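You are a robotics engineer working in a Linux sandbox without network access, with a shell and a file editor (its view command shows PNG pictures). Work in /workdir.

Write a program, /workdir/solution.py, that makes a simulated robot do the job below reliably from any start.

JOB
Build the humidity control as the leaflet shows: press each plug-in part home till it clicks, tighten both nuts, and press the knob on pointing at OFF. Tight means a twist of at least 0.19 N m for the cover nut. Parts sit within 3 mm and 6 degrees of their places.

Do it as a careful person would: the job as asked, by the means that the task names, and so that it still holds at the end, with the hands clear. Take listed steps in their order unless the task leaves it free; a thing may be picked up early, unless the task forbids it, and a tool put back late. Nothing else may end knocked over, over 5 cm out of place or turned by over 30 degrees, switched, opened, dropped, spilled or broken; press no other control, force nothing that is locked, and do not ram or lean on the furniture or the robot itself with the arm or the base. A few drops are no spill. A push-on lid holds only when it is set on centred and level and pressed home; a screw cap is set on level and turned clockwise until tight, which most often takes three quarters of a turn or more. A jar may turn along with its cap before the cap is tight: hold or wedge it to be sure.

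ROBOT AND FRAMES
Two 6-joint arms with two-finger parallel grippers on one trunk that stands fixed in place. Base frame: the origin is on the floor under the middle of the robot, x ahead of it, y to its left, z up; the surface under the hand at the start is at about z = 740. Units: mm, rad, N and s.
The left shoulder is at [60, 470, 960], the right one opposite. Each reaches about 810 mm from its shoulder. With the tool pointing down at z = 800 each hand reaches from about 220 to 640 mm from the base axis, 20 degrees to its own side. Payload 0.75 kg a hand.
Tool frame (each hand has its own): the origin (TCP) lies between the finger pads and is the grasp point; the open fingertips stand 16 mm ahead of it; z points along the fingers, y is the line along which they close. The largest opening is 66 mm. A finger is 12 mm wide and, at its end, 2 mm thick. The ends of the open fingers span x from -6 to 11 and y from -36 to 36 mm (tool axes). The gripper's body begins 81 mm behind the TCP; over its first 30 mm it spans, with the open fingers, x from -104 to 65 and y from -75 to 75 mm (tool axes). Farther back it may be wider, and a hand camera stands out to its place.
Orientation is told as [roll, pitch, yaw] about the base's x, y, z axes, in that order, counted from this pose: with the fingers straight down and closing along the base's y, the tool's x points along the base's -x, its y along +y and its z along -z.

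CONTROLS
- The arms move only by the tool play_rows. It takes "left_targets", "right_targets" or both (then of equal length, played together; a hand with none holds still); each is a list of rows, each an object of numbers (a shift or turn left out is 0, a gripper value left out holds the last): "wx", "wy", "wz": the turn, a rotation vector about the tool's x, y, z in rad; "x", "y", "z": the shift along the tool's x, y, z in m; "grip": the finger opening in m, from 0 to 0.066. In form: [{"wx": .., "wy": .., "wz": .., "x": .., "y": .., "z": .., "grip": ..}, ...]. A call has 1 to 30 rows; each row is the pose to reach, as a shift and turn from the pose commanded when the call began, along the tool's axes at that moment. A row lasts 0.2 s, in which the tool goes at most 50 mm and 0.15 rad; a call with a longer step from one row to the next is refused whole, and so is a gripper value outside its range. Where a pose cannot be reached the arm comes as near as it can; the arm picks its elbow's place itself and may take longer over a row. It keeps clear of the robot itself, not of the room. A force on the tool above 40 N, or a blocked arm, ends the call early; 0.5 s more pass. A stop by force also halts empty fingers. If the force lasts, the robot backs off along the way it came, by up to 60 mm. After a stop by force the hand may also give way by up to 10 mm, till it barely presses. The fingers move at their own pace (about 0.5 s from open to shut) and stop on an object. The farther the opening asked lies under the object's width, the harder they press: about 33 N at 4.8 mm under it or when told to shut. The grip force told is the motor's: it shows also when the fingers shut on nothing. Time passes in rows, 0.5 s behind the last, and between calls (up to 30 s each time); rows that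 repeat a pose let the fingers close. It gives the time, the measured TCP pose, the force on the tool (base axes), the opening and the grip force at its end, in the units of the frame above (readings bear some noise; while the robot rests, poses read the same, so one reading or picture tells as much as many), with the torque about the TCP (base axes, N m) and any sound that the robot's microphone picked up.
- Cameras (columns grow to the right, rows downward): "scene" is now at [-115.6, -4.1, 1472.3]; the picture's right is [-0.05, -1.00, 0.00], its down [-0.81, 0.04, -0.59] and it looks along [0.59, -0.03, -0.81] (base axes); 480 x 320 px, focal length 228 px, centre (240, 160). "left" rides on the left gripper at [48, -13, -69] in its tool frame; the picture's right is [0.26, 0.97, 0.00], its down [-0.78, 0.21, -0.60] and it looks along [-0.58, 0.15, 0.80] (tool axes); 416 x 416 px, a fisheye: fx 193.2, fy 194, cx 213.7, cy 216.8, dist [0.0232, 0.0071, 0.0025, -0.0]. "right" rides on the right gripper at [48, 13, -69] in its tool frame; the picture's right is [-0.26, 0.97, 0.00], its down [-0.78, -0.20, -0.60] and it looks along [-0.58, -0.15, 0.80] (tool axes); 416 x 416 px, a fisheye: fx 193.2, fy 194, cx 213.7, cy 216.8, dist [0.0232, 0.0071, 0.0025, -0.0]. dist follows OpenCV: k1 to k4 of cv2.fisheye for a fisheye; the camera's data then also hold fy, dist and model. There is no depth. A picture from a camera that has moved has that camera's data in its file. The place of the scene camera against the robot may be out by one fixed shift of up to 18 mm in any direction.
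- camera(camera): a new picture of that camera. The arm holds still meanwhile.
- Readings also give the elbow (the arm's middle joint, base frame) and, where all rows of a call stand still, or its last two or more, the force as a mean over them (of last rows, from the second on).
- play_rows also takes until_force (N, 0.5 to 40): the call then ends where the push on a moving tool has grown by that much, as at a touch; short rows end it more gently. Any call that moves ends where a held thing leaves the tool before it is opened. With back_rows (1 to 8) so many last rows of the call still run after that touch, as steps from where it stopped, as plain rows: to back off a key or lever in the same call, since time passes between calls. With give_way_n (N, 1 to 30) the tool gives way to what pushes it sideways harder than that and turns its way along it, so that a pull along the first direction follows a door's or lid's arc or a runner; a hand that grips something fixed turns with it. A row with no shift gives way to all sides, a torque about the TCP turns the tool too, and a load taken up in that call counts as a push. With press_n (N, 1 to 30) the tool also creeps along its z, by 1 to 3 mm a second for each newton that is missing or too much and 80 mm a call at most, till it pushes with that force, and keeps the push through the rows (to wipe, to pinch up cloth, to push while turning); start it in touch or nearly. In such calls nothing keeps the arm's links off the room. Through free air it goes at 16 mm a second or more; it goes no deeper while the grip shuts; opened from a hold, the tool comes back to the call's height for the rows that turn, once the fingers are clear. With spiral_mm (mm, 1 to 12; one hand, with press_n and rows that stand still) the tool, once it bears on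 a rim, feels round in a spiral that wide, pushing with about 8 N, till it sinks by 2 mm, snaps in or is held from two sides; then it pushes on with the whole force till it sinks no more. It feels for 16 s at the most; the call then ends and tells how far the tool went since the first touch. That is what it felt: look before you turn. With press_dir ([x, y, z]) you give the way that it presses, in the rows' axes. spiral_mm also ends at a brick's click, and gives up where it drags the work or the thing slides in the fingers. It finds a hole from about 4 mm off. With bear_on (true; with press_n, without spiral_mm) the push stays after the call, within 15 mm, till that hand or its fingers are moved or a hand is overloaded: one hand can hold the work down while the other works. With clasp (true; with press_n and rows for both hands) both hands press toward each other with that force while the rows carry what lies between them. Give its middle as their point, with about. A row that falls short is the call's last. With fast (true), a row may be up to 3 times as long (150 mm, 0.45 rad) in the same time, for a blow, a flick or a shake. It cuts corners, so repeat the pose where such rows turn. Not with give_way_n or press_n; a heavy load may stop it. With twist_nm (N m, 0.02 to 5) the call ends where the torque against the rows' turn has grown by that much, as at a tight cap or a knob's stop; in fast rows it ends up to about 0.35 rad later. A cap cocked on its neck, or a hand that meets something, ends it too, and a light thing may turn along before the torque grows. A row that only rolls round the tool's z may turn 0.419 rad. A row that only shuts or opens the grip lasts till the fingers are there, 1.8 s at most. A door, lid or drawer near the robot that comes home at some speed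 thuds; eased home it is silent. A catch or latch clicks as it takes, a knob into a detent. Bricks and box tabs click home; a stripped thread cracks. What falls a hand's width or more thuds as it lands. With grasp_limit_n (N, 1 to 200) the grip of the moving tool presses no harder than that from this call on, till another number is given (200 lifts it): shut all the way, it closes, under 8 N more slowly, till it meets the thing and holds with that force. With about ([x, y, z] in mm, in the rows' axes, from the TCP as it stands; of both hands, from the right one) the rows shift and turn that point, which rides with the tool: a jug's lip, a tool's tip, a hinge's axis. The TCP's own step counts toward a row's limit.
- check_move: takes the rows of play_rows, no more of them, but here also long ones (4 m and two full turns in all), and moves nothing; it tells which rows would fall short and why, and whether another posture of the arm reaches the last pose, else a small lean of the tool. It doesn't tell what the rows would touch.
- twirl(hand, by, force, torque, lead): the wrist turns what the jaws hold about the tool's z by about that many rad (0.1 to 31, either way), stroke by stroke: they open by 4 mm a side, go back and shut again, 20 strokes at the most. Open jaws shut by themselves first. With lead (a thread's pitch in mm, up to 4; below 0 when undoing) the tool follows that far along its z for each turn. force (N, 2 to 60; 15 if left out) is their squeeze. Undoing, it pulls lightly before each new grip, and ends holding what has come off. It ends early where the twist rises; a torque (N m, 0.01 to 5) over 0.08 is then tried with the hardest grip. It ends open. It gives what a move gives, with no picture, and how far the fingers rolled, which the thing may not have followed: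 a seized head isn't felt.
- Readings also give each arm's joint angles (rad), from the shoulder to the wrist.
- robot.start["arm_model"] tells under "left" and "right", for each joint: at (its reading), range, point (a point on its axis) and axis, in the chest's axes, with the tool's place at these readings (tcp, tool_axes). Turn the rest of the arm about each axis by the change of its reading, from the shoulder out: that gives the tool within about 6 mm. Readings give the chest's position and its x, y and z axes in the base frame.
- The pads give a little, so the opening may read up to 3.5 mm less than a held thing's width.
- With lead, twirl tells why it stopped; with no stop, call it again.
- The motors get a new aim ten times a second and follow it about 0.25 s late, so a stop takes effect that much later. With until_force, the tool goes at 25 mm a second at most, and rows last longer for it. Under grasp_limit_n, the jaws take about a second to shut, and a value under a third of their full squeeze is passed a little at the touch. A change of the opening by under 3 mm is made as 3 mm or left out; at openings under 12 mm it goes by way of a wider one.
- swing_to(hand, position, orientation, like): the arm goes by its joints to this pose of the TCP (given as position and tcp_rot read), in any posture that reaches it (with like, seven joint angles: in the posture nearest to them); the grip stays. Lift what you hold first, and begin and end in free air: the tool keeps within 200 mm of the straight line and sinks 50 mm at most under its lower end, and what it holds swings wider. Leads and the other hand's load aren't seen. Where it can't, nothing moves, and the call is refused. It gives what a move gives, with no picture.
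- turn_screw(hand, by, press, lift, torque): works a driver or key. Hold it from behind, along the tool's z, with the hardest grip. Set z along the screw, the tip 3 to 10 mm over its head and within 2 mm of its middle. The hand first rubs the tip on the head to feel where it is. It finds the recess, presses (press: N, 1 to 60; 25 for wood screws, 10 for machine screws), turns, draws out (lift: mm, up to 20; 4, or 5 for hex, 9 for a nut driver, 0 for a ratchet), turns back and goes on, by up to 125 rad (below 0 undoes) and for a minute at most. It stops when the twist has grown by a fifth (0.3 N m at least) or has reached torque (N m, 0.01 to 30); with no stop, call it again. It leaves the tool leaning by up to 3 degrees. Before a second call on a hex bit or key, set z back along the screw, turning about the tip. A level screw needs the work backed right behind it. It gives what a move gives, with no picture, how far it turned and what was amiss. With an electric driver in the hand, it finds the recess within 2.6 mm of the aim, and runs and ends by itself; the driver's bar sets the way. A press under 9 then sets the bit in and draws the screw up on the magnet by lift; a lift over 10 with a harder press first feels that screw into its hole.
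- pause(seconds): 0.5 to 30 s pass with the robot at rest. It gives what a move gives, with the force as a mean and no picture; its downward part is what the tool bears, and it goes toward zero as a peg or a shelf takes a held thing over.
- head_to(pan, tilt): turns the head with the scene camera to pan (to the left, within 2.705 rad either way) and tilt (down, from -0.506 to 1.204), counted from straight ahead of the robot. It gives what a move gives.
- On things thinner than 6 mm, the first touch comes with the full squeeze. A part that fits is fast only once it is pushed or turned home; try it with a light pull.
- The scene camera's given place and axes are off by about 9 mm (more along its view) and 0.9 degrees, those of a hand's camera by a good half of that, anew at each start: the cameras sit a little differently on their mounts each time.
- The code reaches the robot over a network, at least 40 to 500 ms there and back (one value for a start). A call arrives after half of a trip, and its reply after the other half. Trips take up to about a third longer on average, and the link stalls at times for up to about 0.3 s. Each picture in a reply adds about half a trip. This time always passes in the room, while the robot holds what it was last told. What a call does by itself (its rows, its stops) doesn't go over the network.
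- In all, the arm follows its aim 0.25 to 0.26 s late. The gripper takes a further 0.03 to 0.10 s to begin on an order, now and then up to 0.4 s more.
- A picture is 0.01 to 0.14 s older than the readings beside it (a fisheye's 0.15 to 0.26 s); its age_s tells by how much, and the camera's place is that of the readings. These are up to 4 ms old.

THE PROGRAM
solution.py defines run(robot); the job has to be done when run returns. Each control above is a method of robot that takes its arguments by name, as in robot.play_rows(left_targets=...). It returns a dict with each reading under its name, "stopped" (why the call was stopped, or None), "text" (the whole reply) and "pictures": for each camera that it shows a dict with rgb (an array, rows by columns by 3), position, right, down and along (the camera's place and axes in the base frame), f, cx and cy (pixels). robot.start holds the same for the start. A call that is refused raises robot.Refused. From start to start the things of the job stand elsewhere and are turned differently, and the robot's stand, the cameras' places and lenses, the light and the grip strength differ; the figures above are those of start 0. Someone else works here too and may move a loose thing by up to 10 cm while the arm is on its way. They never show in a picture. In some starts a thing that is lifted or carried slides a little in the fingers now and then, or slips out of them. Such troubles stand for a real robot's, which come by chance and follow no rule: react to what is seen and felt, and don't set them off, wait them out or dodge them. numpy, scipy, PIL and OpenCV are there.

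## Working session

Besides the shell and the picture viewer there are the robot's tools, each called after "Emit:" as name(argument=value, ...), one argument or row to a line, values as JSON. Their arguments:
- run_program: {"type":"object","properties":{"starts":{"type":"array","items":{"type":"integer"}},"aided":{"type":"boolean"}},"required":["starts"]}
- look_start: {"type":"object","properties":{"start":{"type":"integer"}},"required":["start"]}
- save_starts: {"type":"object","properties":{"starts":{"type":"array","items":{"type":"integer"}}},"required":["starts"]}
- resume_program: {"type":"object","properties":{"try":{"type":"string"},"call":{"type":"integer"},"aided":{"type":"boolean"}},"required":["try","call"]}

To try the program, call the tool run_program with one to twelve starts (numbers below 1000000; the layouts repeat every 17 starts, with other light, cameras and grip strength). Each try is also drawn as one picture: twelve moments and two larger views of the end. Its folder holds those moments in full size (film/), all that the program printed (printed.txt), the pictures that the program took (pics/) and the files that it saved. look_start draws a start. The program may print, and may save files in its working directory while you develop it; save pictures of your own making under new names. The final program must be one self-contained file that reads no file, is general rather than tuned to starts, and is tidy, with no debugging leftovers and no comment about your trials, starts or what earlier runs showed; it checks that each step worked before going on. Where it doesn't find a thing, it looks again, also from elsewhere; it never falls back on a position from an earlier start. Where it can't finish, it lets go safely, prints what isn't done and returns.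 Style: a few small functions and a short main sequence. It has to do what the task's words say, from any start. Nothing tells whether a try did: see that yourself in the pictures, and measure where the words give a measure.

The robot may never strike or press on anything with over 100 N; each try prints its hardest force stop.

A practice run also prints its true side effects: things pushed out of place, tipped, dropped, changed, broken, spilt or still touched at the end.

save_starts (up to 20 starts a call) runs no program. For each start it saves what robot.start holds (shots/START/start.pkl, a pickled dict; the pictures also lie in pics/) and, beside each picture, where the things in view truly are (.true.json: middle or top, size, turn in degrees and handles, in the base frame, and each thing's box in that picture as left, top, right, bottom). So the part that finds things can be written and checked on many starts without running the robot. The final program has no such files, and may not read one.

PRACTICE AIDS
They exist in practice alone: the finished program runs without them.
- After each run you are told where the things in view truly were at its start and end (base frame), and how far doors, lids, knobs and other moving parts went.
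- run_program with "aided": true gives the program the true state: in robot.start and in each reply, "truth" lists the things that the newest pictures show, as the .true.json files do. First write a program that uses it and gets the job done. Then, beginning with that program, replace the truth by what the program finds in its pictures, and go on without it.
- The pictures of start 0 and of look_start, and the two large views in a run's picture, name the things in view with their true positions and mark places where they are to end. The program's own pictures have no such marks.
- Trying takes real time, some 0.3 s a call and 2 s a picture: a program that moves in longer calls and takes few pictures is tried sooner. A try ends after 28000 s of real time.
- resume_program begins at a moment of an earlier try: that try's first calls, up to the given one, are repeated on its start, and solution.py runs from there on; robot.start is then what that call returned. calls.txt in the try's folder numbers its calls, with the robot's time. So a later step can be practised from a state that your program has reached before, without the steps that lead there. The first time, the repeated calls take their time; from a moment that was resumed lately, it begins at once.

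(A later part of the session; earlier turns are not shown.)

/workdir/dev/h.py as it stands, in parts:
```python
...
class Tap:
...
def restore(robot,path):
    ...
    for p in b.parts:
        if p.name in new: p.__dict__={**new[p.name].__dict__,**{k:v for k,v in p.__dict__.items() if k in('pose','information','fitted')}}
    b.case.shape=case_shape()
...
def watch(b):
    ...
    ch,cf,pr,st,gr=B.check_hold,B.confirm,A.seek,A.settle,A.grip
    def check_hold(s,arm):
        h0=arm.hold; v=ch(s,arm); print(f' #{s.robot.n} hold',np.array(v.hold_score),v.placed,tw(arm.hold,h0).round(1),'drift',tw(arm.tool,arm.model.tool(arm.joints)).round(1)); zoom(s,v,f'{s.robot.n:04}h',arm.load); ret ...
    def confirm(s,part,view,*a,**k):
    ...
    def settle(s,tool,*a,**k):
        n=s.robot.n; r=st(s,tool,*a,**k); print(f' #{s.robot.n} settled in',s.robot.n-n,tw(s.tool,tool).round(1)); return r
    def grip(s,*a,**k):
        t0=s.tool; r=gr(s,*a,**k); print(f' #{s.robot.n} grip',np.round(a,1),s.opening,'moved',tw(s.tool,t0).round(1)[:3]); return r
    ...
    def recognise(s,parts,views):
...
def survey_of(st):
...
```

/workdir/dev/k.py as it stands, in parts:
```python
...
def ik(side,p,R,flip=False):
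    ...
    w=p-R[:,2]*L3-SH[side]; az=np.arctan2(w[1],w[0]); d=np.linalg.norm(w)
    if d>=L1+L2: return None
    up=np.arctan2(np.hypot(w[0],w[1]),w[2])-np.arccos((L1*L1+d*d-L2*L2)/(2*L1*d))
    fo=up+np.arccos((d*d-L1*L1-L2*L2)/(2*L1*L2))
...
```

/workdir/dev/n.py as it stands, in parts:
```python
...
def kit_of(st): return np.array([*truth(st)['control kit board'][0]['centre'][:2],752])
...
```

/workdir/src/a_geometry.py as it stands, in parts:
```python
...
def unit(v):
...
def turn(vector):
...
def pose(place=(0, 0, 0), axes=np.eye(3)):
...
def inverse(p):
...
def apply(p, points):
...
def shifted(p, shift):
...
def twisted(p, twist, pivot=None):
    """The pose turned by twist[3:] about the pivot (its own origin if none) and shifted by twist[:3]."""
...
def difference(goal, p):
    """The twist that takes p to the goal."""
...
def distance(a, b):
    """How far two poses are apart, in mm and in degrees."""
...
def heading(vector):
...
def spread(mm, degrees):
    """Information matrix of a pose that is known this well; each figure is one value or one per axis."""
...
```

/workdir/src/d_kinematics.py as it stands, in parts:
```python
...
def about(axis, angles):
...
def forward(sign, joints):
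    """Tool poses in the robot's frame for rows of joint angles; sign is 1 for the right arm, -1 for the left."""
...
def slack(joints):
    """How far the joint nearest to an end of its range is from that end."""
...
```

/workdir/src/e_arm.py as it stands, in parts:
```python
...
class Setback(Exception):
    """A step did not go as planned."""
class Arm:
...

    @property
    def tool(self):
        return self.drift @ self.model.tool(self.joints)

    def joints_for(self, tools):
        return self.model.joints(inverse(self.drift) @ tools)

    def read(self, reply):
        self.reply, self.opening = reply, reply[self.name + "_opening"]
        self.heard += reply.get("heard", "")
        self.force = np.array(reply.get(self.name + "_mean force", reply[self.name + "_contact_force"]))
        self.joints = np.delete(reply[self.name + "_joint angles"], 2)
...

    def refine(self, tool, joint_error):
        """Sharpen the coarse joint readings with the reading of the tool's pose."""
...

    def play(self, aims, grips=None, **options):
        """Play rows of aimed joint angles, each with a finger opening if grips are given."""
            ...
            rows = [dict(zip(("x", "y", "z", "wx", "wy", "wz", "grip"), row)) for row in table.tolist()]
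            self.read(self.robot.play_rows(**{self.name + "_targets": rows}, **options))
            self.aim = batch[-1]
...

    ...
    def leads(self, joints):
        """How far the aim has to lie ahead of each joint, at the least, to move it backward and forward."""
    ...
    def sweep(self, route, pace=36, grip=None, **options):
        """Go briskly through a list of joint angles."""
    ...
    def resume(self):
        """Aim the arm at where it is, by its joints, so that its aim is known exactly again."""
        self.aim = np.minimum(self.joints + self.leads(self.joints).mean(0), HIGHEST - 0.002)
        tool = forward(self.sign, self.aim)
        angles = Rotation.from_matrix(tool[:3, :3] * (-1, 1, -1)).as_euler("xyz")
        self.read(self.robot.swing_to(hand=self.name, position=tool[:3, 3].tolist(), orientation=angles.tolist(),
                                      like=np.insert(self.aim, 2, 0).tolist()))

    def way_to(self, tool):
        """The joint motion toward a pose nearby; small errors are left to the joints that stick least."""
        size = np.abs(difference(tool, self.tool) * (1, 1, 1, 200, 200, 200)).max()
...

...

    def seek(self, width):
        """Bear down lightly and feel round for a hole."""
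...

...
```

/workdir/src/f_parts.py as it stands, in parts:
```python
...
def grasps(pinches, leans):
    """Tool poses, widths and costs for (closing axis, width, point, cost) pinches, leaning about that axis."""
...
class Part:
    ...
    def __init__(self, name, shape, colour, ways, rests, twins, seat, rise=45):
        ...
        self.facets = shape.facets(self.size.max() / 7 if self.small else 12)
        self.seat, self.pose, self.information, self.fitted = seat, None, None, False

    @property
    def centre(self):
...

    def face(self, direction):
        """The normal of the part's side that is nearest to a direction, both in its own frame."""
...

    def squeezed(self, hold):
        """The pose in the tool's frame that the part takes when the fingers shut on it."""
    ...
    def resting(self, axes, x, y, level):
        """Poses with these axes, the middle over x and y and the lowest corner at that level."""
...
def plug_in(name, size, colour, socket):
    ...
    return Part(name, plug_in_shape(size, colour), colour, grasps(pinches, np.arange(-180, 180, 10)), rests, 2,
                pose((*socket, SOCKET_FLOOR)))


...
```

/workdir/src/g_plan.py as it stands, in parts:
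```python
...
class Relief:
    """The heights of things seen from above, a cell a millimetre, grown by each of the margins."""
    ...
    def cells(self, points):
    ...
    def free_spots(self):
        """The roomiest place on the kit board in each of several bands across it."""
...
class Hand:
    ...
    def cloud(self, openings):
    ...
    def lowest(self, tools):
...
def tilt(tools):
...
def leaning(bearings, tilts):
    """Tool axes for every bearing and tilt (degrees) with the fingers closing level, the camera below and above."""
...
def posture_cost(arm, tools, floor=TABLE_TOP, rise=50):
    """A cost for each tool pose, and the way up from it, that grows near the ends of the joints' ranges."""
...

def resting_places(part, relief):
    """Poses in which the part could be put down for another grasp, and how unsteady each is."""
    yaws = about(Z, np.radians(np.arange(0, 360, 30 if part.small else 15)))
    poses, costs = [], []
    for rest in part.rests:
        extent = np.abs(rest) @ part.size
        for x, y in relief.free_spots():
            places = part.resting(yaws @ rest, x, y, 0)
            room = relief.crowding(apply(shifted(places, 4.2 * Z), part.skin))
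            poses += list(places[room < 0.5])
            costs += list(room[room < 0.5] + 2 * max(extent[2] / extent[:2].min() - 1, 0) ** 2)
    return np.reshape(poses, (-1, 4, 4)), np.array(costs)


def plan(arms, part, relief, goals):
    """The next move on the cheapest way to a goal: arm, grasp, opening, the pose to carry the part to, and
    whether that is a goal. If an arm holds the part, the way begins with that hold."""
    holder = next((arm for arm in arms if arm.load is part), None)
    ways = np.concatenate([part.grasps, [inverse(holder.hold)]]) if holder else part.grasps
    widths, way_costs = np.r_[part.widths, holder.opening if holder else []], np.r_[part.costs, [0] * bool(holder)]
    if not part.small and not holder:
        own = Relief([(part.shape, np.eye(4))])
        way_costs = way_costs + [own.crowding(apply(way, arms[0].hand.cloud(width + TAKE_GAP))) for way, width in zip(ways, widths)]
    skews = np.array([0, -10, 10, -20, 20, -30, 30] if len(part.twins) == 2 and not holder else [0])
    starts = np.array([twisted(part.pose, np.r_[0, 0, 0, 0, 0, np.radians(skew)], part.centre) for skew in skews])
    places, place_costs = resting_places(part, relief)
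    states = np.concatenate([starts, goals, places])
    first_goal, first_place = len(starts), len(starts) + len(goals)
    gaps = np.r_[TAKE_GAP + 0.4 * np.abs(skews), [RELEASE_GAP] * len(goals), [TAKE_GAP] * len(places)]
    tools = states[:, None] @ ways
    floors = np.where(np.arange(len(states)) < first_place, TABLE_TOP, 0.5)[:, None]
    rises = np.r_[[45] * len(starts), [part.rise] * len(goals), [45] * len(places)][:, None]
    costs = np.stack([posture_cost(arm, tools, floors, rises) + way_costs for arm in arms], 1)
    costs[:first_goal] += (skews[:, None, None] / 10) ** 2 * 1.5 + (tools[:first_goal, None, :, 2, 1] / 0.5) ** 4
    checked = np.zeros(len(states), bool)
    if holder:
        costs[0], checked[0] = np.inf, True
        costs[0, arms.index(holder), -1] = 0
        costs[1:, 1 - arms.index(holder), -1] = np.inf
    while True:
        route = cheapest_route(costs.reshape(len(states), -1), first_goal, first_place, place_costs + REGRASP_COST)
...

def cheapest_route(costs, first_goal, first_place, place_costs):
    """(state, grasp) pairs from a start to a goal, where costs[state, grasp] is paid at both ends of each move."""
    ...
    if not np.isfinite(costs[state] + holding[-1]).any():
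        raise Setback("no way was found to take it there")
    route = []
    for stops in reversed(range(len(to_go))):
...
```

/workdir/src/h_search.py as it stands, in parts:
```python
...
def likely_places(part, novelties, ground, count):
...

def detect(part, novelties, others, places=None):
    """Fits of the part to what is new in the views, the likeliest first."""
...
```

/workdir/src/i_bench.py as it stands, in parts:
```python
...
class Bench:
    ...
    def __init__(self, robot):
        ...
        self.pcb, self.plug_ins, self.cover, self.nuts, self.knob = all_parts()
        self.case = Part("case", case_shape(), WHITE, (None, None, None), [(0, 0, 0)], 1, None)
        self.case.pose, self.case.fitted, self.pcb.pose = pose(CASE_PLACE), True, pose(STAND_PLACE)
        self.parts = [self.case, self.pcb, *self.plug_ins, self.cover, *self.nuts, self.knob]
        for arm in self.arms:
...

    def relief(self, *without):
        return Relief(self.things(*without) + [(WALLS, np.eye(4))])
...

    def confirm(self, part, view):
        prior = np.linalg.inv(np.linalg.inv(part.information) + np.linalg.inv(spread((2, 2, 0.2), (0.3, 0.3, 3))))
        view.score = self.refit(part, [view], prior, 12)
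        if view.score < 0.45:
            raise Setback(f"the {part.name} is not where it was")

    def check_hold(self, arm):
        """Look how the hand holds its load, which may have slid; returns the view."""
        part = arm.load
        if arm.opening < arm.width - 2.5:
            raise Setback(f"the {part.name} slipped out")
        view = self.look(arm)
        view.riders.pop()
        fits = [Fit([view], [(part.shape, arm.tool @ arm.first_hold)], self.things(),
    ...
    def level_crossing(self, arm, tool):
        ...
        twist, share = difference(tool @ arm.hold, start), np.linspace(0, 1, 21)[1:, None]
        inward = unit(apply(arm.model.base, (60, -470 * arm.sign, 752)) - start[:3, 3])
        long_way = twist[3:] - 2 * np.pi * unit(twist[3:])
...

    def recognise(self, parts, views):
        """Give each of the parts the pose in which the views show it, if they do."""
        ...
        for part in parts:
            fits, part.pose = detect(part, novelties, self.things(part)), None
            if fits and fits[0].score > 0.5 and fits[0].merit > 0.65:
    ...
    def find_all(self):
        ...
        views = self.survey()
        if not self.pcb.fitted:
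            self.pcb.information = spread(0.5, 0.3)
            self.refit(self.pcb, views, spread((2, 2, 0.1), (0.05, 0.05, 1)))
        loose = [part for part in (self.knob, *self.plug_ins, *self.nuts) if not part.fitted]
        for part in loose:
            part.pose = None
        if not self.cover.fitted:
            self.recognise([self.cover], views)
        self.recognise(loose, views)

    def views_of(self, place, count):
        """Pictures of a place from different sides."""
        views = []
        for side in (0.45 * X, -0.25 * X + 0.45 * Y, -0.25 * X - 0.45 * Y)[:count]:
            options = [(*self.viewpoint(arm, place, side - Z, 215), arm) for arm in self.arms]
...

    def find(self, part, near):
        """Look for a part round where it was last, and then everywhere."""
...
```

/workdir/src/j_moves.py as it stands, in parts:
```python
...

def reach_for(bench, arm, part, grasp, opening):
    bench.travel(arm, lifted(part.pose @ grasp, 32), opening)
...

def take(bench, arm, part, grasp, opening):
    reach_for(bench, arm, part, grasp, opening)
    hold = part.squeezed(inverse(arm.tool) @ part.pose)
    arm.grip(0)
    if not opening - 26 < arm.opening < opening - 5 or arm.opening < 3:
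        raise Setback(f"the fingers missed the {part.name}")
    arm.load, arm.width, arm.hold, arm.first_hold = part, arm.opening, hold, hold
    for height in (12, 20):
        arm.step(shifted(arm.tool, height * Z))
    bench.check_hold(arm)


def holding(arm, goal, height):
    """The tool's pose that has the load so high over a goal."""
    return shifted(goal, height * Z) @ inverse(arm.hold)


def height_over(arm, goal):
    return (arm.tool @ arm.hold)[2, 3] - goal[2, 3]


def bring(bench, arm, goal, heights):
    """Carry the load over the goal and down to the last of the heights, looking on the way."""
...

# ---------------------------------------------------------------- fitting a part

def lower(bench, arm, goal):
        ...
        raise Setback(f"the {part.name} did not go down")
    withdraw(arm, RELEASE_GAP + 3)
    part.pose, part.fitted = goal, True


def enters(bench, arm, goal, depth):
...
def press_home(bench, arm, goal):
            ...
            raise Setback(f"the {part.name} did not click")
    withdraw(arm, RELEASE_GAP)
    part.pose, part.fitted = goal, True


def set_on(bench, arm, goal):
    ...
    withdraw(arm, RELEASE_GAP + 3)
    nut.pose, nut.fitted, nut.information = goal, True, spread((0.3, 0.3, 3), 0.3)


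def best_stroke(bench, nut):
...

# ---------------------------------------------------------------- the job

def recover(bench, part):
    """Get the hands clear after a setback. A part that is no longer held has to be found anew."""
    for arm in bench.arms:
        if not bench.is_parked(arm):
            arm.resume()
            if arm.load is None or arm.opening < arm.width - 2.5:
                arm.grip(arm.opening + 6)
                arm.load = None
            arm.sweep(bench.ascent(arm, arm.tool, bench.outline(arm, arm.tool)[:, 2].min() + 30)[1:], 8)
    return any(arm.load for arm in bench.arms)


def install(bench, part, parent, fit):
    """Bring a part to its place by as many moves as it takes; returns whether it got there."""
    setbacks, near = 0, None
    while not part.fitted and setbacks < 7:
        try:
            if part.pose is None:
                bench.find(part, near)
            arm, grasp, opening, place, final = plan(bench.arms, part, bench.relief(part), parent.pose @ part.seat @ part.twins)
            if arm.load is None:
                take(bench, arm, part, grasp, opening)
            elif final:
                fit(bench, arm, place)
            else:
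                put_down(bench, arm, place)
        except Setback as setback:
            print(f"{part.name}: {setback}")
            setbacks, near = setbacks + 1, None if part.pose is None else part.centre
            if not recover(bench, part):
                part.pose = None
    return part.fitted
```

```bash
cd /workdir; python - <<'E'
def sub(f,a,b):
    s=open(f).read(); assert s.count(a)==1,(f,s.count(a),a); open(f,'w').write(s.replace(a,b))
def between(f,a,b,new):
    s=open(f).read(); i=s.index(a); j=s.index(b,i) if b else len(s); open(f,'w').write(s[:i]+new+s[j:])
B,E,F,G,H,I,J=[f'src/{n}.py' for n in 'b_models e_arm f_parts g_plan h_search i_bench j_moves'.split()]
sub(B,'52, 64\n','52, 64.5\n')
# arm: refusals are setbacks
sub(E,'''    def refine(self, tool''','''    def order(self, control, **arguments):
        try:
            self.read(control(**arguments))
        except self.robot.Refused as refusal:
            raise Setback(f"the {self.name} arm refused: {refusal}") from None

    def refine(self, tool''')
sub(E,'self.read(self.robot.play_rows(**{self.name + "_targets": rows}, **options))','self.order(self.robot.play_rows, **{self.name + "_targets": rows}, **options)')
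between(E,'        self.aim = np.minimum(self.joints + self.leads(self.joints).mean(0), HIGHEST - 0.002)','    def way_to','''        aim = np.minimum(self.joints + self.leads(self.joints).mean(0), HIGHEST - 0.002)
        tool = forward(self.sign, aim)
        angles = Rotation.from_matrix(tool[:3, :3] * (-1, 1, -1)).as_euler("xyz")
        self.order(self.robot.swing_to, hand=self.name, position=tool[:3, 3].tolist(), orientation=angles.tolist(),
                   like=np.insert(aim, 2, 0).tolist())
        self.aim = aim

''')
between(E,'    def seek(self','    def grip(','''    def bear_down(self, aims, force, **options):
        self.play(aims, press_n=force, press_dir=(-forward(self.sign, self.aim)[2, :3]).tolist(), **options)

    def seek(self, width):
        """Bear down lightly and feel round for a hole."""
        with contextlib.suppress(Setback):
            self.bear_down([self.aim] * 3, 8, spiral_mm=width)
        self.resume()

''')
# parts
sub(F,'''        self.seat, self.pose, self.information, self.fitted = seat, None, None, False
''','''        self.seat, self.pose, self.information, self.fitted = pose(CASE_PLACE) @ seat, None, None, False
        self.misses = np.zeros((0, 4, 4))
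''')
sub(F,'''    def face(self, direction):''','''    @property
    def flipped(self):
        return self.pose @ pose(2 * self.middle * (0, 1, 1), turn(X * np.pi))

    def is_seated(self, above=2.5):
        """Whether the part is at its seat, or at most so far above it."""
        miss = difference(self.pose, self.seat @ self.twins)
        askew = np.linalg.norm(miss[:, 3:] * (1, 1, len(self.twins) < 3), axis=1).min()
        return np.hypot(*miss[0, :2]) < 2.5 and -2.5 < miss[0, 2] < above and askew < np.radians(5.5)

    def face(self, direction):''')
sub(F,'pose((*socket, SOCKET_FLOOR)))','pose((*socket, PCB_LEVEL + SOCKET_FLOOR)))')
# planner
between(G,'def resting_places(','def cheapest_route','''def resting_places(part, relief):
    """Poses in which the part could be put down for another grasp, and how unsteady each is."""
    yaws = about(Z, np.radians(np.arange(0, 360, 30 if part.small else 15)))
    spins = about(Z, np.radians(np.arange(0, 360, 60 if part.round else 180)))
    rests = part.rests[:1] if part.round and part.pose[2, 2] > 0.7 else part.rests
    poses, costs = [], []
    for rest, (x, y) in itertools.product(rests, relief.free_spots()):
        extent = np.abs(rest) @ part.size
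        places = part.resting((yaws[:, None] @ rest @ spins[:1 if abs(rest[2, 2]) > 0.5 else None]).reshape(-1, 3, 3), x, y, 0)
        room = relief.crowding(apply(shifted(places, 4.2 * Z), part.skin))
        poses += list(places[room < 0.5])
        costs += list(room[room < 0.5] + 2 * max(extent[2] / extent[:2].min() - 1, 0) ** 2)
    return np.reshape(poses, (-1, 4, 4)), np.array(costs)


def starting_poses(part, held):
    """Poses at which to aim a grasp, with the play in the fingers and the cost of each. The fingers square up
    a part that lies askew, and can take it a little high."""
    skews = (0, -10, 10, -20, 20, -30, 30) if len(part.twins) == 2 and not held else (0,)
    skew, high = np.array(list(itertools.product(skews, (0, 2) if part.small and not held else (0,)))).T
    poses = [twisted(part.pose, np.r_[0, 0, h, 0, 0, np.radians(s)], part.centre) for s, h in zip(skew, high)]
    return np.array(poses), TAKE_GAP + 0.35 * np.abs(skew) - 1.5 * high, 1.5 * (skew / 10) ** 2 + 1.5 * high


def mistrust(part, tools):
    """A cost for each tool pose that is like one that has failed."""
    cost = np.zeros(tools.shape[:-2])
    for miss in part.misses:
        near = np.linalg.norm(tools[..., :3, 3] - miss[:3, 3], axis=-1) < 12
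        cost += 3.5 * near * (np.sum(tools[..., :3, :3] * miss[:3, :3], (-2, -1)) > 2.95)
    return cost


def plan(arms, part, relief, goals):
    """The next move on the cheapest way to a goal: arm, grasp, opening, the pose to carry the part to, and
    whether that is a goal; None if there is no way. If an arm holds the part, the way begins with that hold."""
    holder = next((arm for arm in arms if arm.load is part), None)
    ways = np.concatenate([part.grasps, [inverse(holder.hold)]]) if holder else part.grasps
    widths, way_costs = np.r_[part.widths, holder.opening if holder else []], np.r_[part.costs, [0] * bool(holder)]
    if not part.small and not holder:
        own = Relief([(part.shape, np.eye(4))])
        way_costs = way_costs + [own.crowding(apply(way, arms[0].hand.cloud(width + TAKE_GAP))) for way, width in zip(ways, widths)]
    starts, start_gaps, start_costs = starting_poses(part, holder)
    places, place_costs = resting_places(part, relief)
    states = np.concatenate([starts, goals, places])
    first_goal, first_place = len(starts), len(starts) + len(goals)
    gaps = np.r_[start_gaps, [RELEASE_GAP] * len(goals), [TAKE_GAP] * len(places)]
    tools = states[:, None] @ ways
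    floors = np.where(np.arange(len(states)) < first_place, TABLE_TOP, 0.5)[:, None]
    rises = np.r_[[35] * len(starts), [part.rise] * len(goals), [45] * len(places)][:, None]
    costs = np.stack([posture_cost(arm, tools, floors, rises) for arm in arms], 1) + (way_costs + mistrust(part, tools))[:, None]
    costs[:first_goal] += start_costs[:, None, None] + (tools[:first_goal, None, :, 2, 1] / 0.5) ** 4
    checked = np.zeros(len(states), bool)
    if holder:
        costs[0], checked[0] = np.inf, True
        costs[0, arms.index(holder), -1] = 0
        costs[1:, 1 - arms.index(holder), -1] = np.inf
    while route := cheapest_route(costs.reshape(len(states), -1), first_goal, first_place, place_costs + REGRASP_COST):
        fresh = next((state for state, _ in route if not checked[state]), None)
        if fresh is None:
            (start, action), (end, _) = route[:2]
            arm, way = divmod(action, len(ways))
            return arms[arm], inverse(part.pose) @ tools[start, way], widths[way] + gaps[start], states[end], end < first_place
        for arm, row in zip(arms, costs[fresh]):
            open_to = np.flatnonzero(np.isfinite(row))
            for some in np.array_split(open_to, 1 + len(open_to) // 40):
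                row[some] += relief.crowding(apply(tools[fresh, some], arm.hand.cloud(widths[some] + gaps[fresh])))
        checked[fresh] = True


''')
sub(G,'''        raise Setback("no way was found to take it there")
''','''        return None
''')
# search: last pose as a candidate
between(H,'def detect(',None,'''def detect(part, novelties, others, last=None):
    """Fits of the part to what is new in the views, and near its last pose if given, the likeliest first."""
    ground, fits, least = Relief(others), [], -0.15
    guesses = [(place, flat) for place in likely_places(part, novelties, ground, 3) for flat in (True, False)[:1 + part.small]]
    for place, flat in guesses + ([] if last is None else [(apply(last, part.middle), None)]):
        near = sorted((n for n in novelties if n.at(part.colour, place + 6 * Z)[1]),
                      key=lambda n: np.linalg.norm(n.view.camera[:3, 3] - place))[:5]
        for at in [] if not near else [last] if flat is None else likely_poses(part, near, ground, place, flat):
            if outline_scores(part, near, at[None])[0] > least:
                fit = sharpened(part, at, [n.view for n in near], others, ground)
                outline = outline_scores(part, near, fit.pose[None])[0]
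                fit.merit = fit.score + 0.5 * min(outline, 0.8) + 0.05 * bool(flat)
                fits, least = fits + [fit], max(least, outline - 0.3)
    return sorted(fits, key=lambda fit: -fit.merit)
''')
# bench
sub(I,'[(0, 0, 0)], 1, None)','[(0, 0, 0)], 1, np.eye(4))')
sub(I,'True, pose(STAND_PLACE)\n','True, pose(STAND_PLACE)\n')
between(I,'    def confirm(self','    def check_hold','''    def confirm(self, part, view):
        """Sharpen a part's pose from a close view, which may also show that it lies the other way round."""
        prior = np.linalg.inv(np.linalg.inv(part.information) + np.linalg.inv(spread((2, 2, 0.2), (0.3, 0.3, 3))))
        other = Fit([view], [(part.shape, part.flipped)], self.things(part), prior, 12, part.centre, 1.5) if part.small else None
        score = self.refit(part, [view], prior, 12)
        view.score = (round(score, 2), other and round(other.score, 2))
        if other and not part.fitted and other.score > max(score + 0.06, 0.55):
            part.pose = other.pose
        elif score < 0.45:
            part.fitted = False
            raise Setback(f"the {part.name} is not where it was")

''')
sub(I,'def recognise(self, parts, views):','def recognise(self, parts, views, last=None):')
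sub(I,'detect(part, novelties, self.things(part)), None','detect(part, novelties, self.things(part), last), None')
between(I,'        if not self.pcb.fitted:\n            self.pcb.information','    def views_of','''        loose = [part for part in (self.knob, *self.plug_ins, *self.nuts) if not part.fitted]
        for part in loose:
            part.pose = None
        if self.pcb.pose is not None and not self.pcb.fitted:
            self.refit(self.pcb, views, spread((2, 2, 0.1), (0.05, 0.05, 1)))
        for part in (self.pcb, self.cover):
            if part.pose is None:
                self.recognise([part], views)
        self.recognise(loose, views)

''')
sub(I,'''        self.parts = [self.case''','''        self.pcb.information = spread(2, 1)
        self.parts = [self.case''')
between(I,'    def find(self','\n\nPARKED','''    def find(self, part, last):
        """Look for a part round its last pose, and then everywhere."""
        if last is not None:
            self.recognise([part], self.views_of(apply(last, part.middle).clip((-220, -450, 0), (150, 450, 60)), 3), last)
        if part.pose is None:
            self.find_all()
        if part.pose is None:
            raise Setback(f"the {part.name} is nowhere to be seen")
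''')
# moves
between(J,'def reach_for(','def holding(','''def take(bench, arm, part, grasp, opening):
    """Pick a part up, unless a close look shows that it lies otherwise than the grasp was meant for."""
    planned = part.pose
    bench.travel(arm, lifted(planned @ grasp, 32), opening)
    bench.confirm(part, bench.look(arm))
    if distance(part.pose, planned)[1] > 25:
        return
    tool = part.pose @ grasp
    for height in (18, 9, 3):
        arm.step(lifted(tool, height))
    arm.settle(tool, 1.2, 5, 1.3)
    hold = part.squeezed(inverse(arm.tool) @ part.pose)
    arm.grip(0)
    if not opening - 26 < arm.opening < opening - 3 or arm.opening < 3:
        raise Setback(f"the fingers missed the {part.name}")
    arm.load, arm.width, arm.hold, arm.first_hold = part, arm.opening, hold, hold
    for height in (12, 20):
        arm.step(shifted(arm.tool, height * Z))
    bench.check_hold(arm)


''')
sub(J,'''# ---------------------------------------------------------------- fitting a part
''','''def let_go(bench, arm):
    """Put the load down on a free spot, tilted as it is."""
    part, relief = arm.load, bench.relief()
    axes = about(Z, np.radians(np.arange(0, 360, 15))) @ (arm.tool @ arm.hold)[:3, :3]
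    places = np.concatenate([part.resting(axes, x, y, 0) for x, y in relief.free_spots()])
    places = shifted(places, np.maximum(4 - arm.hand.lowest(places @ inverse(arm.hold)), 0)[:, None] * Z)
    tools = places @ inverse(arm.hold)
    crowding = relief.crowding(apply(tools, arm.hand.cloud(arm.opening + TAKE_GAP)))
    crowding += relief.crowding(apply(shifted(places, 4.2 * Z), part.skin))
    put_down(bench, arm, places[np.argmin(posture_cost(arm, tools) + np.minimum(crowding, 100))])


def best_drag(bench, part):
    """The arm, and the poses of its shut fingers on top of the part, that best draw it toward that arm."""
    relief, axes, options = bench.relief(part), leaning(np.arange(0, 360, 10), np.arange(0, 61, 5)), []
    top = np.r_[part.centre[:2], apply(part.pose, part.shape.corners)[:, 2].max()]
    tips = np.array([(x, 0, FINGERTIP) for x in (-1.3, 8.7)])[np.int32(axes[:, 2, 0] < 0)]
    tools = pose(top - (axes @ tips[..., None])[..., 0], axes)
    for arm, way in itertools.product(bench.arms, about(Z, np.radians(np.arange(0, 360, 15)))[:, 0]):
        shifts = np.linspace(0, 60, 7)[:, None] * way
        paths = shifted(tools[:, None], shifts)
        costs = posture_cost(arm, paths, rise=30).max(1) + 4 * way @ unit(part.centre - arm.shoulder)
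        costs += relief.crowding(apply(shifted(part.pose, shifts + 3 * Z), part.skin)).max()
        options += [(costs[i] + relief.crowding(apply(paths[i], arm.hand.cloud(0))).max(), arm, paths[i])
                    for i in np.argsort(costs)[:30] if np.isfinite(costs[i])]
    cost, arm, path = min(options, key=lambda option: option[0], default=(np.inf, None, None))
    if np.isinf(cost):
        raise Setback(f"the {part.name} is out of reach")
    return arm, path


def drag(bench, part):
    """Draw a part that cannot be grasped into the open."""
    arm, path = best_drag(bench, part)
    bench.travel(arm, shifted(path[0], 25 * Z), 0)
    bench.look(arm)
    arm.step(shifted(path[0], 8 * Z))
    arm.settle(shifted(path[0], Z), 1.5, 3)
    joints = arm.joints_for(path)
    arm.bear_down([arm.aim] * 4 + list(arm.aim + np.repeat(joints - joints[0], 3, 0)), 4)
    arm.resume()
    arm.step(shifted(arm.tool, 20 * Z))
    last, part.pose = shifted(part.pose, path[-1, :3, 3] - path[0, :3, 3]), None
    bench.find(part, last)


# ---------------------------------------------------------------- fitting a part
''')
sub(I,'inward = unit(apply(arm.model.base, (60, -470 * arm.sign, 752)) - start[:3, 3])','inward = unit((arm.shoulder - start[:3, 3]) * (1, 1, 0))')
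sub(E,'''    def joints_for(self''','''    @property
    def shoulder(self):
        return apply(self.model.base, (60, -470 * self.sign, 960))

    def joints_for(self''')
sub(J,'''    withdraw(arm, RELEASE_GAP + 3)
    part.pose, part.fitted = goal, True
''','''    part.pose, part.fitted, part.information = goal, True, spread(1, 0.5)
    withdraw(arm, RELEASE_GAP + 3)
''')
sub(J,'''    withdraw(arm, RELEASE_GAP)
    part.pose, part.fitted = goal, True
''','''    part.pose, part.fitted = goal, True
    withdraw(arm, RELEASE_GAP)
''')
sub(J,'''    withdraw(arm, RELEASE_GAP + 3)
    nut.pose, nut.fitted, nut.information = goal, True, spread((0.3, 0.3, 3), 0.3)
''','''    nut.pose, nut.fitted, nut.information = goal, True, spread((0.3, 0.3, 3), 0.3)
    withdraw(arm, RELEASE_GAP + 3)
''')
between(J,'# ---------------------------------------------------------------- the job',None,'')
s=open(J).read().rstrip()+'\n'; open(J,'w').write(s)
open('src/k_job.py','w').write('''

# ---------------------------------------------------------------- the job

def recover(bench):
    """Get the hands clear after a setback, with the load if there still is one."""
    for arm in bench.arms:
        if arm.load:
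            arm.load.pose = arm.tool @ arm.hold
        if arm.load and arm.opening < arm.width - 2.5:
            arm.load = None
        if not bench.is_parked(arm):
            with contextlib.suppress(Setback):
                arm.resume()
                if arm.load is None:
                    arm.grip(arm.opening + 6)
                arm.sweep(bench.ascent(arm, arm.tool, bench.outline(arm, arm.tool)[:, 2].min() + 30)[1:], 8)


def persist(bench, part, move):
    """Repeat a move till it returns True; a part that got away is looked for anew. Returns whether that worked."""
    setbacks, last = 0, None
    for _ in range(40):
        try:
            if part.pose is None:
                bench.find(part, last)
            if move(bench, part):
                return True
        except Setback as setback:
            print(f"{part.name}: {setback}")
            recover(bench)
            setbacks, last = setbacks + 1, last if part.pose is None else part.pose
            if not part.fitted and bench.holder(part) is None:
                part.pose = None
            if setbacks > 9:
                break
    return False


def move_toward(bench, part, goals, arrive):
    """Make the next move that brings a part to one of the goals."""
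    step = plan(bench.arms, part, bench.relief(part), goals)
    if step is None:
        return let_go(bench, bench.holder(part)) if bench.holder(part) else drag(bench, part)
    arm, grasp, opening, place, final = step
    tool = (place if arm.load else part.pose) @ grasp
    try:
        if arm.load:
            (arrive if final else put_down)(bench, arm, place)
        else:
            take(bench, arm, part, grasp, opening)
    except Setback:
        part.misses.append(tool)
        raise


def make_reachable(bench, part):
    """Move a small part aside if it could not be taken once the parts before it are fitted."""
    earlier = bench.parts[1:bench.parts.index(part)]
    later_on = Relief(bench.things(part, *earlier) + [(other.shape, other.seat) for other in earlier] + [(WALLS, np.eye(4))])
    if bench.holder(part) is None and plan(bench.arms, part, later_on, part.seat @ part.twins):
        return True
    move_toward(bench, part, resting_places(part, bench.relief(part))[0], put_down)


def fit_plug_in(bench, part):
    if not part.fitted:
        move_toward(bench, part, part.seat @ part.twins, press_home)
    return part.fitted


def fit_large(bench, part):
    if bench.holder(part) or not part.is_seated():
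        return move_toward(bench, part, part.seat @ part.twins, lower)
    return verify(bench, part)


def fit_nut(bench, nut):
    if bench.holder(nut) or not nut.is_seated(THREAD + 3):
        return move_toward(bench, nut, nut.seat @ nut.twins, set_on)
    nut.pose, nut.fitted = nut.seat, True
    tighten(bench, nut)
    return True


def fit_knob(bench, knob):
    return fit_plug_in(bench, knob) and verify(bench, knob)


def verify(bench, part):
    """Look from two sides whether a part sits at its seat."""
    part.fitted = False
    views = bench.views_of(part.centre, 2)
    if bench.refit(part, views, spread(2, 2 + 3 * part.small)) < 0.45 or not part.is_seated():
        raise Setback(f"the {part.name} does not sit at its place")
    part.fitted = True
    return True


def finish(bench):
    """Put down what is still held, and draw both arms back."""
    for arm in bench.arms:
        for _ in range(3):
            try:
                if arm.load:
                    let_go(bench, arm)
                bench.park(arm)
                break
            except Setback:
                recover(bench)


def run(robot):
    bench = Bench(robot)
    steps = [(bench.pcb, fit_large), *[(part, fit_plug_in) for part in bench.plug_ins], (bench.cover, fit_large),
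             *[(nut, fit_nut) for nut in bench.nuts], (bench.knob, fit_knob)]
    for part, _ in steps:
        if part.small:
            persist(bench, part, make_reachable)
    while steps and persist(bench, *steps[0]):
        print(f"{steps.pop(0)[0].name}: done")
    finish(bench)
    print("Not done: " + ", ".join(part.name for part, _ in steps) if steps else "The humidity control is built.")
''')
sub(F,'self.misses = np.zeros((0, 4, 4))','self.misses = []')
sub(I,'''    def relief(self''','''    def holder(self, part):
        return next((arm for arm in self.arms if arm.load is part), None)

    def relief(self''')
E
cd dev; cat > t41.py <<'E'
from h import *
def load(st):
    b,V=survey_of(st); P=pickle.load(open(f'poses_{st}.pkl','rb'))
    for p in b.parts:
        if p.name in P: p.pose,p.information=P[p.name]
    for a in b.arms: a.load=None
    if st==0: b.nuts[0].pose=b.nuts[0].flipped
    return b
def goals_of(b,p): return p.seat@p.twins
def job(st):
    cv2.setNumThreads(1); b=load(st); out=f'{st}: '; t=time.time()
    for p in b.parts[1:]:
        G=goals_of(b,p); s=''; worst=0
        for k in range(5):
            r=b.relief(p); m=plan(b.arms,p,r,G)
            if m is None: s+=' NONE'; worst=99; break
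            arm,g,o,to,ok=m
            c=[posture_cost(arm,(x@g)[None],rise=35)[0] for x in(p.pose,to)]+[r.crowding(apply(p.pose@g,arm.hand.cloud(o)))]
            worst=max(worst,max(c[:2])/2,max(c[2:])/2.5); s+=f' {arm.name[0]}{tilt(p.pose@g):.0f}>{tilt(to@g):.0f}({",".join("%.0f"%x for x in c)})'; p.pose=to
            if ok: break
        p.pose=G[0]
        if worst>1.01 or k>1: out+=p.name+s+'; '
        elif k: out+=p.name[:3]+'+ '
    return out+f'{time.time()-t:.0f}s'
if __name__=='__main__':
    from multiprocessing import Pool
    for o in Pool(2).imap(job,[int(a) for a in sys.argv[1:]] or range(17)): print(o)
E
sed -i "s/k in('pose','information','fitted')}}/k in('pose','information','fitted','misses')}}/" h.py
export OMP_NUM_THREADS=1 OPENBLAS_NUM_THREADS=1; timeout 550 python -u t41.py 2>&1 | cut -c1-420
```

```text
0: sec+ lef+ 10s
1: sen+ fir+ sec+ 11s
2: red+ fir+ sec+ 10s
3: red+ sen+ first relay NONE; second relay l50>40(1,0,1) r30>30(0,3,0); gre+ ora+ 12s
4: red fuse l30>61(1,inf,0); purple fuse r30>60(3,2,1); fir+ sec+ 9s
5: red+ sen+ first relay l40>50(0,1,0) r50>50(1,3,0); sec+ gre+ kno+ 12s
6: red+ sec+ orange plug r50>40(1,2,0); cov+ 13s
7: pur+ sensor l30>60(0,3,0); fir+ second relay NONE; gre+ orange plug l26>74(0,3,0); cov+ lef+ 12s
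8: red+ sen+ fir+ second relay r60>30(2,0,0); 13s
9: pur+ sec+ gre+ 12s
10: sen+ first relay l40>50(0,2,0); sec+ kno+ 10s
11: red+ pur+ sen+ first relay l50>40(1,0,0) r60>60(2,3,0); sec+ gre+ blu+ 14s
12: 9s
13: sec+ 11s
14: sen+ second relay l30>30(0,0,0) l40>50(0,1,0) r30>30(0,1,0); 12s
15: circuit board l55>55(2,2,0); red fuse NONE; pur+ sen+ fir+ second relay l10>10(0,0,0) r40>50(1,1,0) r20>20(0,0,0); gre+ 14s
16: fir+ 9s
```

```bash
cd /workdir/dev; export OMP_NUM_THREADS=1 OPENBLAS_NUM_THREADS=1; cat > t53.py <<'E'
from t41 import *
b=load(7); p=next(p for p in b.parts if p.name=='second relay')
for q in b.parts[1:b.parts.index(p)]: q.pose=q.seat
r=b.relief(p); P,c=resting_places(p,r); print(len(P),r.free_spots(),np.unique(P[:,2,:3].round(),axis=0,return_counts=True))
cr=N.cheapest_route
def f(costs,fg,fp,pc):
    x=cr(costs,fg,fp,pc); print([(int(s),a and int(a), a and round(costs[s,a],1)) for s,a in x] if x else None, np.isfinite(costs[:fg]).sum(), np.isfinite(costs[fg:fp]).sum()); return x
N.cheapest_route=f
print(plan(b.arms,p,r,p.seat@p.twins) is None)
E
python t53.py | cut -c1-250 | tail -20
```

```text
576 [(np.int64(-100), np.int64(-330)), (np.int64(-45), np.int64(-230)), (np.int64(-45), np.int64(-150)), (np.int64(-115), np.int64(20)), (np.int64(-45), np.int64(135)), (np.int64(-45), np.int64(170)), (np.int64(-45), np.int64(295)), (np.int64(-25), n
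       [ 0., -1.,  0.],
       [ 0.,  0., -1.],
       [ 0.,  0.,  1.],
       [ 0.,  1.,  0.],
       [ 1.,  0.,  0.]]), array([96, 96, 96, 96, 96, 96]))
[(0, 4, np.float64(0.4)), (203, 660, np.float64(0.3)), (15, None, None)] 1793 34
[(0, 4, np.float64(0.8)), (203, 660, np.float64(0.3)), (15, None, None)] 1792 34
[(0, 4, np.float64(0.8)), (203, 660, np.float64(0.4)), (15, None, None)] 1792 34
[(0, 292, np.float64(1.1)), (202, 948, np.float64(0.3)), (14, None, None)] 1792 17
[(0, 292, np.float64(1.1)), (202, 948, np.float64(0.4)), (14, None, None)] 1792 17
None 1792 0
True
```

```bash
cd /workdir/dev; export OMP_NUM_THREADS=1 OPENBLAS_NUM_THREADS=1; cat > t54.py <<'E'
from t41 import *
def goal_options(b,p,ways,widths,costs):
    r=b.relief(p); T=p.seat@ways; out=[]
    for a in b.arms:
        c=posture_cost(a,T,TABLE_TOP,p.rise)
        for i in np.flatnonzero(np.isfinite(c)):
            P=apply(T[i],a.hand.cloud(widths[i]+RELEASE_GAP)); d=r.heights[r.cells(P)]-P[:,2]; cr=r.crowding(P)
            out.append((c[i]+min(cr,20+d.max())+costs[i],f"{a.name[0]} post {c[i]:.1f} cr {cr} tilt {tilt(T[i]):.0f} bear {np.degrees(heading(T[i,:3,2])):.0f} up {T[i,2,0]:.1f} pinch {apply(ways[i],(3.7,0,13.5)).round()} sl {slack(a.model.joints(T[i])):.2f}"+(f" pen {d.max():.1f} hand {a.hand.points[d.argmax()].round()} at {P[d.argmax()].round()}" if cr>9 else '')))
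    return sorted(out)
if __name__=='__main__':
  for st in range(17):
    b=load(st); s=f'{st} {kit_of(st)[:2]}: '; more=''
    for p in b.parts[1:]:
        if p.small:
            o=goal_options(b,p,p.grasps,p.widths,p.costs); s+=f'{o[0][0]:.1f} ' if o else 'none '
            if o and o[0][0]>3.5: more+=''.join(f'\n      {p.name} {x[1]}' for x in o[:4:2])
        p.pose=p.seat
    print(s+more)
E
python t54.py | cut -c1-200
```

```text
0 [470.  40.]: 0.6 0.6 -4.9 -7.5 2.4 -0.9 -0.5 0.4 0.4 0.1 0.2 0.1 
1 [470. -10.]: 0.8 1.0 -5.6 -7.0 -8.1 -0.6 0.5 0.1 -0.5 0.1 0.1 0.2 
2 [520. -60.]: 1.6 4.2 -5.2 -5.0 1.0 0.6 0.7 0.5 -0.4 0.3 0.1 0.2 
      purple fuse l post 2.1 cr 1.0 tilt 60 bear 0 up -0.9 pinch [-2.  0. 19.] sl 0.07
      purple fuse r post 2.5 cr 1.0 tilt 60 bear 0 up -0.9 pinch [-2.  0. 19.] sl 0.05
3 [520. -10.]: 1.8 1.5 -4.3 none 5.2 0.3 0.9 0.7 0.5 0.2 0.2 0.4 
      second relay r post 3.1 cr 1.0 tilt 30 bear 0 up 0.5 pinch [-2.  0. 30.] sl 0.02
      second relay r post 0.6 cr 6.0 tilt 40 bear 0 up 0.6 pinch [-2.  0. 30.] sl 0.15
4 [470. -60.]: 1.0 1.2 -6.4 -8.0 -8.8 0.3 0.4 -0.5 -0.6 0.2 0.1 0.1 
5 [520. -10.]: 1.9 1.5 -4.9 3.4 2.4 0.3 1.0 0.6 0.5 0.2 0.2 0.3 
6 [470.  40.]: 0.6 0.6 -4.9 -7.3 2.1 -0.9 -0.5 0.4 0.4 0.1 0.2 0.2 
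7 [520.  40.]: 0.9 1.0 -3.3 1.4 23.9 -0.5 0.6 0.8 0.8 0.1 0.2 0.3 
      second relay r post 2.6 cr inf tilt 50 bear 0 up 0.8 pinch [-2.  0. 30.] sl 0.03 pen 0.2 hand [  1.  18. -28.] at [ 45. -83.  71.]
      second relay r post 3.9 cr inf tilt 50 bear 0 up 0.8 pinch [-2.  0. 25.] sl 0.02 pen 5.2 hand [  1.  18. -28.] at [ 45. -83.  66.]
8 [470. -60.]: 0.8 1.1 -6.5 -8.1 -8.9 0.3 -0.2 -0.5 -0.6 0.2 0.1 0.1 
9 [470.  40.]: 0.6 0.6 -4.9 -7.3 2.0 -0.9 -0.4 0.4 0.4 0.1 0.1 0.2 
10 [470. -10.]: 0.7 0.9 -5.5 -5.7 -8.0 -0.7 0.5 0.4 -0.5 0.1 0.1 0.2 
11 [520. -10.]: 1.9 1.7 -4.8 4.1 2.7 0.3 1.0 0.6 0.5 0.2 0.2 0.3 
      first relay r post 3.4 cr 0.1 tilt 60 bear 0 up -0.9 pinch [ 0.  0. 30.] sl 0.03
      first relay r post 3.9 cr 0.1 tilt 50 bear 0 up 0.8 pinch [-2.  0. 30.] sl 0.02
12 [470.  40.]: 0.6 0.6 -5.0 -7.7 1.8 -0.9 -0.5 0.4 0.4 0.1 0.1 0.1 
13 [470.  40.]: 0.6 0.6 -4.9 -7.7 1.9 -0.9 -0.5 0.4 0.4 0.1 0.1 0.1 
14 [470.  40.]: 0.6 0.6 -4.9 -7.2 2.0 -0.8 -0.4 0.5 0.4 0.1 0.1 0.2 
15 [ 520. -110.]: 1.2 1.8 -6.1 -8.0 -8.2 0.3 0.4 -0.5 -0.5 0.3 0.1 0.2 
16 [470. -60.]: 0.9 1.1 -6.4 -8.1 -8.8 0.3 0.4 -0.5 -0.6 0.2 0.1 0.1 
```

```bash
cd /workdir/dev; export OMP_NUM_THREADS=1 OPENBLAS_NUM_THREADS=1; cat > t55.py <<'E'
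from t41 import *
def options(b,p,pinches):
    ways,widths,costs=grasps(pinches,np.arange(-80,81,5))
    r=b.relief(p); T=p.seat@ways; out=[]
    for a in b.arms:
        c=posture_cost(a,T,TABLE_TOP,p.rise)
        for i in np.flatnonzero(np.isfinite(c)):
            cr=r.crowding(apply(T[i],a.hand.cloud(widths[i]+RELEASE_GAP))); q=a.model.joints(T[i])
            if cr<3: out.append((round(HIGHEST[1]-q[1],2),int(round(tilt(T[i]))),cr))
    return max([o for o in out if o[1]<=55] or out or [(0,0,9)])
for st in (2,3,5,7,11,15,0,1):
    b=load(st); s=f'{st} {kit_of(st)[:2]} off {[a.model.offsets[1:3].round(3) for a in b.arms]}: '; s2='      diag: '
    for p,row in zip([b.pcb]+b.plug_ins[:6],[None]+PLUG_INS):
        if p.small:
            d,w,h=row[1]
            face=[(side*axis,across,Z*level+off,0) for side in(-1,1) for axis,across,off in((Y,w,0*X),(Y,w,-2.5*X),(X,d,0*Y),(X,d,5*Y),(X,d,-5*Y)) for level in(h-10,h-5)]
            diag=[(side*unit(np.array([d,k*w,0.])),np.hypot(d,w),Z*level,0) for side in(-1,1) for k in(-1,1) for level in(h-10,h-6)]
            s+='%.2f/%d/%g  '%options(b,p,face); s2+='%.2f/%d/%g  '%options(b,p,diag)
        p.pose=p.seat
    print(s); print(s2)
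E
python t55.py | cut -c1-220; grep -h "push" ../runs/02[0-3]_start13/log.txt | grep -B1 -A0 "snap" | head -0; grep -h -A1 "snap" ../runs/02[0-3]_start13/log.txt | grep push | cut -c1-120
```

```text
2 [520. -60.] off [array([-0., -0.]), array([ 0.  , -0.01])]: 0.17/55/0.4  0.08/55/2.5  0.39/50/0  0.20/55/0.4  0.28/35/2.5  0.20/50/0  
      diag: 0.16/55/0.4  0.00/0/9  0.47/55/2.5  0.00/0/9  0.37/45/1  0.34/55/0  
3 [520. -10.] off [array([ 0.  , -0.01]), array([ 0.  , -0.01])]: 0.13/55/0.4  0.23/55/2.5  0.27/50/0  0.00/0/9  0.10/35/1  0.32/50/0  
      diag: 0.28/55/0.4  0.00/0/9  0.39/55/0.4  0.00/0/9  0.30/50/2.5  0.43/50/0  
5 [520. -10.] off [array([-0., -0.]), array([ 0.  , -0.01])]: 0.13/55/0.4  0.22/55/2.5  0.29/55/0  0.04/55/0.1  0.15/35/1  0.31/50/0  
      diag: 0.27/55/0.4  0.00/0/9  0.41/55/0.4  0.00/0/9  0.32/50/2.5  0.43/50/0  
7 [520.  40.] off [array([ 0., -0.]), array([ 0.  , -0.02])]: 0.29/50/0.4  0.36/50/2.5  0.14/55/0  0.11/55/0.1  0.00/0/9  0.44/50/0  
      diag: 0.39/50/0.4  0.00/0/9  0.32/55/2.5  0.00/0/9  0.23/50/2.5  0.53/45/0  
11 [520. -10.] off [array([ 0.  , -0.01]), array([0.01, 0.  ])]: 0.13/55/0.4  0.22/55/2.5  0.28/55/0  0.03/55/0.1  0.13/35/1  0.32/45/0  
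      diag: 0.27/55/0.4  0.00/0/9  0.40/55/2.5  0.00/0/9  0.31/50/2.5  0.43/50/0  
15 [ 520. -110.] off [array([-0.01,  0.01]), array([ 0.01, -0.01])]: 0.32/50/2.5  0.24/55/2.5  0.50/45/0  0.34/50/0.1  0.40/35/2.5  0.34/45/0  
      diag: 0.10/50/0.4  0.00/0/9  0.55/40/2.5  0.00/0/9  0.44/50/2.5  0.44/55/0  
0 [470.  40.] off [array([-0.01,  0.  ]), array([-0.  , -0.02])]: 0.41/40/0.4  0.47/45/2.5  0.28/50/0.4  0.26/55/0.1  0.14/35/1  0.54/40/0  
      diag: 0.49/50/0.4  0.00/0/9  0.42/50/1  0.00/0/9  0.36/45/1  0.62/45/0  
1 [470. -10.] off [array([-0.  , -0.01]), array([ 0.  , -0.01])]: 0.26/50/0.4  0.34/50/2.5  0.41/50/0  0.22/55/0.1  0.33/35/2.5  0.42/45/0  
      diag: 0.38/50/0.4  0.00/0/9  0.52/50/1  0.00/0/9  0.46/50/2.5  0.52/45/0  
 #199 push 27 [ 2. -3. 24.] went [ 0.7 -0.4 -1.2 -0.4 -0.1  0. ] at [ 42.4 -48.4  14.2] j4 [0.04 0.  ]
 #238 push 27 [-2. -1. 23.] went [-0.2  0.  -2.2  0.2 -0.1  0.1] at [82.4 -4.8 14.6] j4 [-0.05 -0.01]
 #303 push 16 [-4. -3. 16.] went [ 0.   0.3 -3.3 -0.  -0.3 -0.4] at [ 81.6 -51.4  15.7] j4 [ 0.02 -0.  ]
 #369 push 27 [ 1. -1. 23.] went [-0.4 -0.  -2.7 -0.1  0.4 -0.1] at [ 3.4 59.7 15.3] j4 [ 0.03 -0.01]
 #440 push 16 [ 2.  4. 14.] went [ 0.   0.1 -0.4  0.1  0.  -0. ] at [  2.2 -20.   16.7] j4 [0.02 0.  ]
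 #477 push 27 [-1. -1. 27.] went [ 0.1 -0.3 -2.2  0.3  0.2 -0.4] at [  3.1 -60.7  16. ] j4 [ 0.04 -0.01]
```

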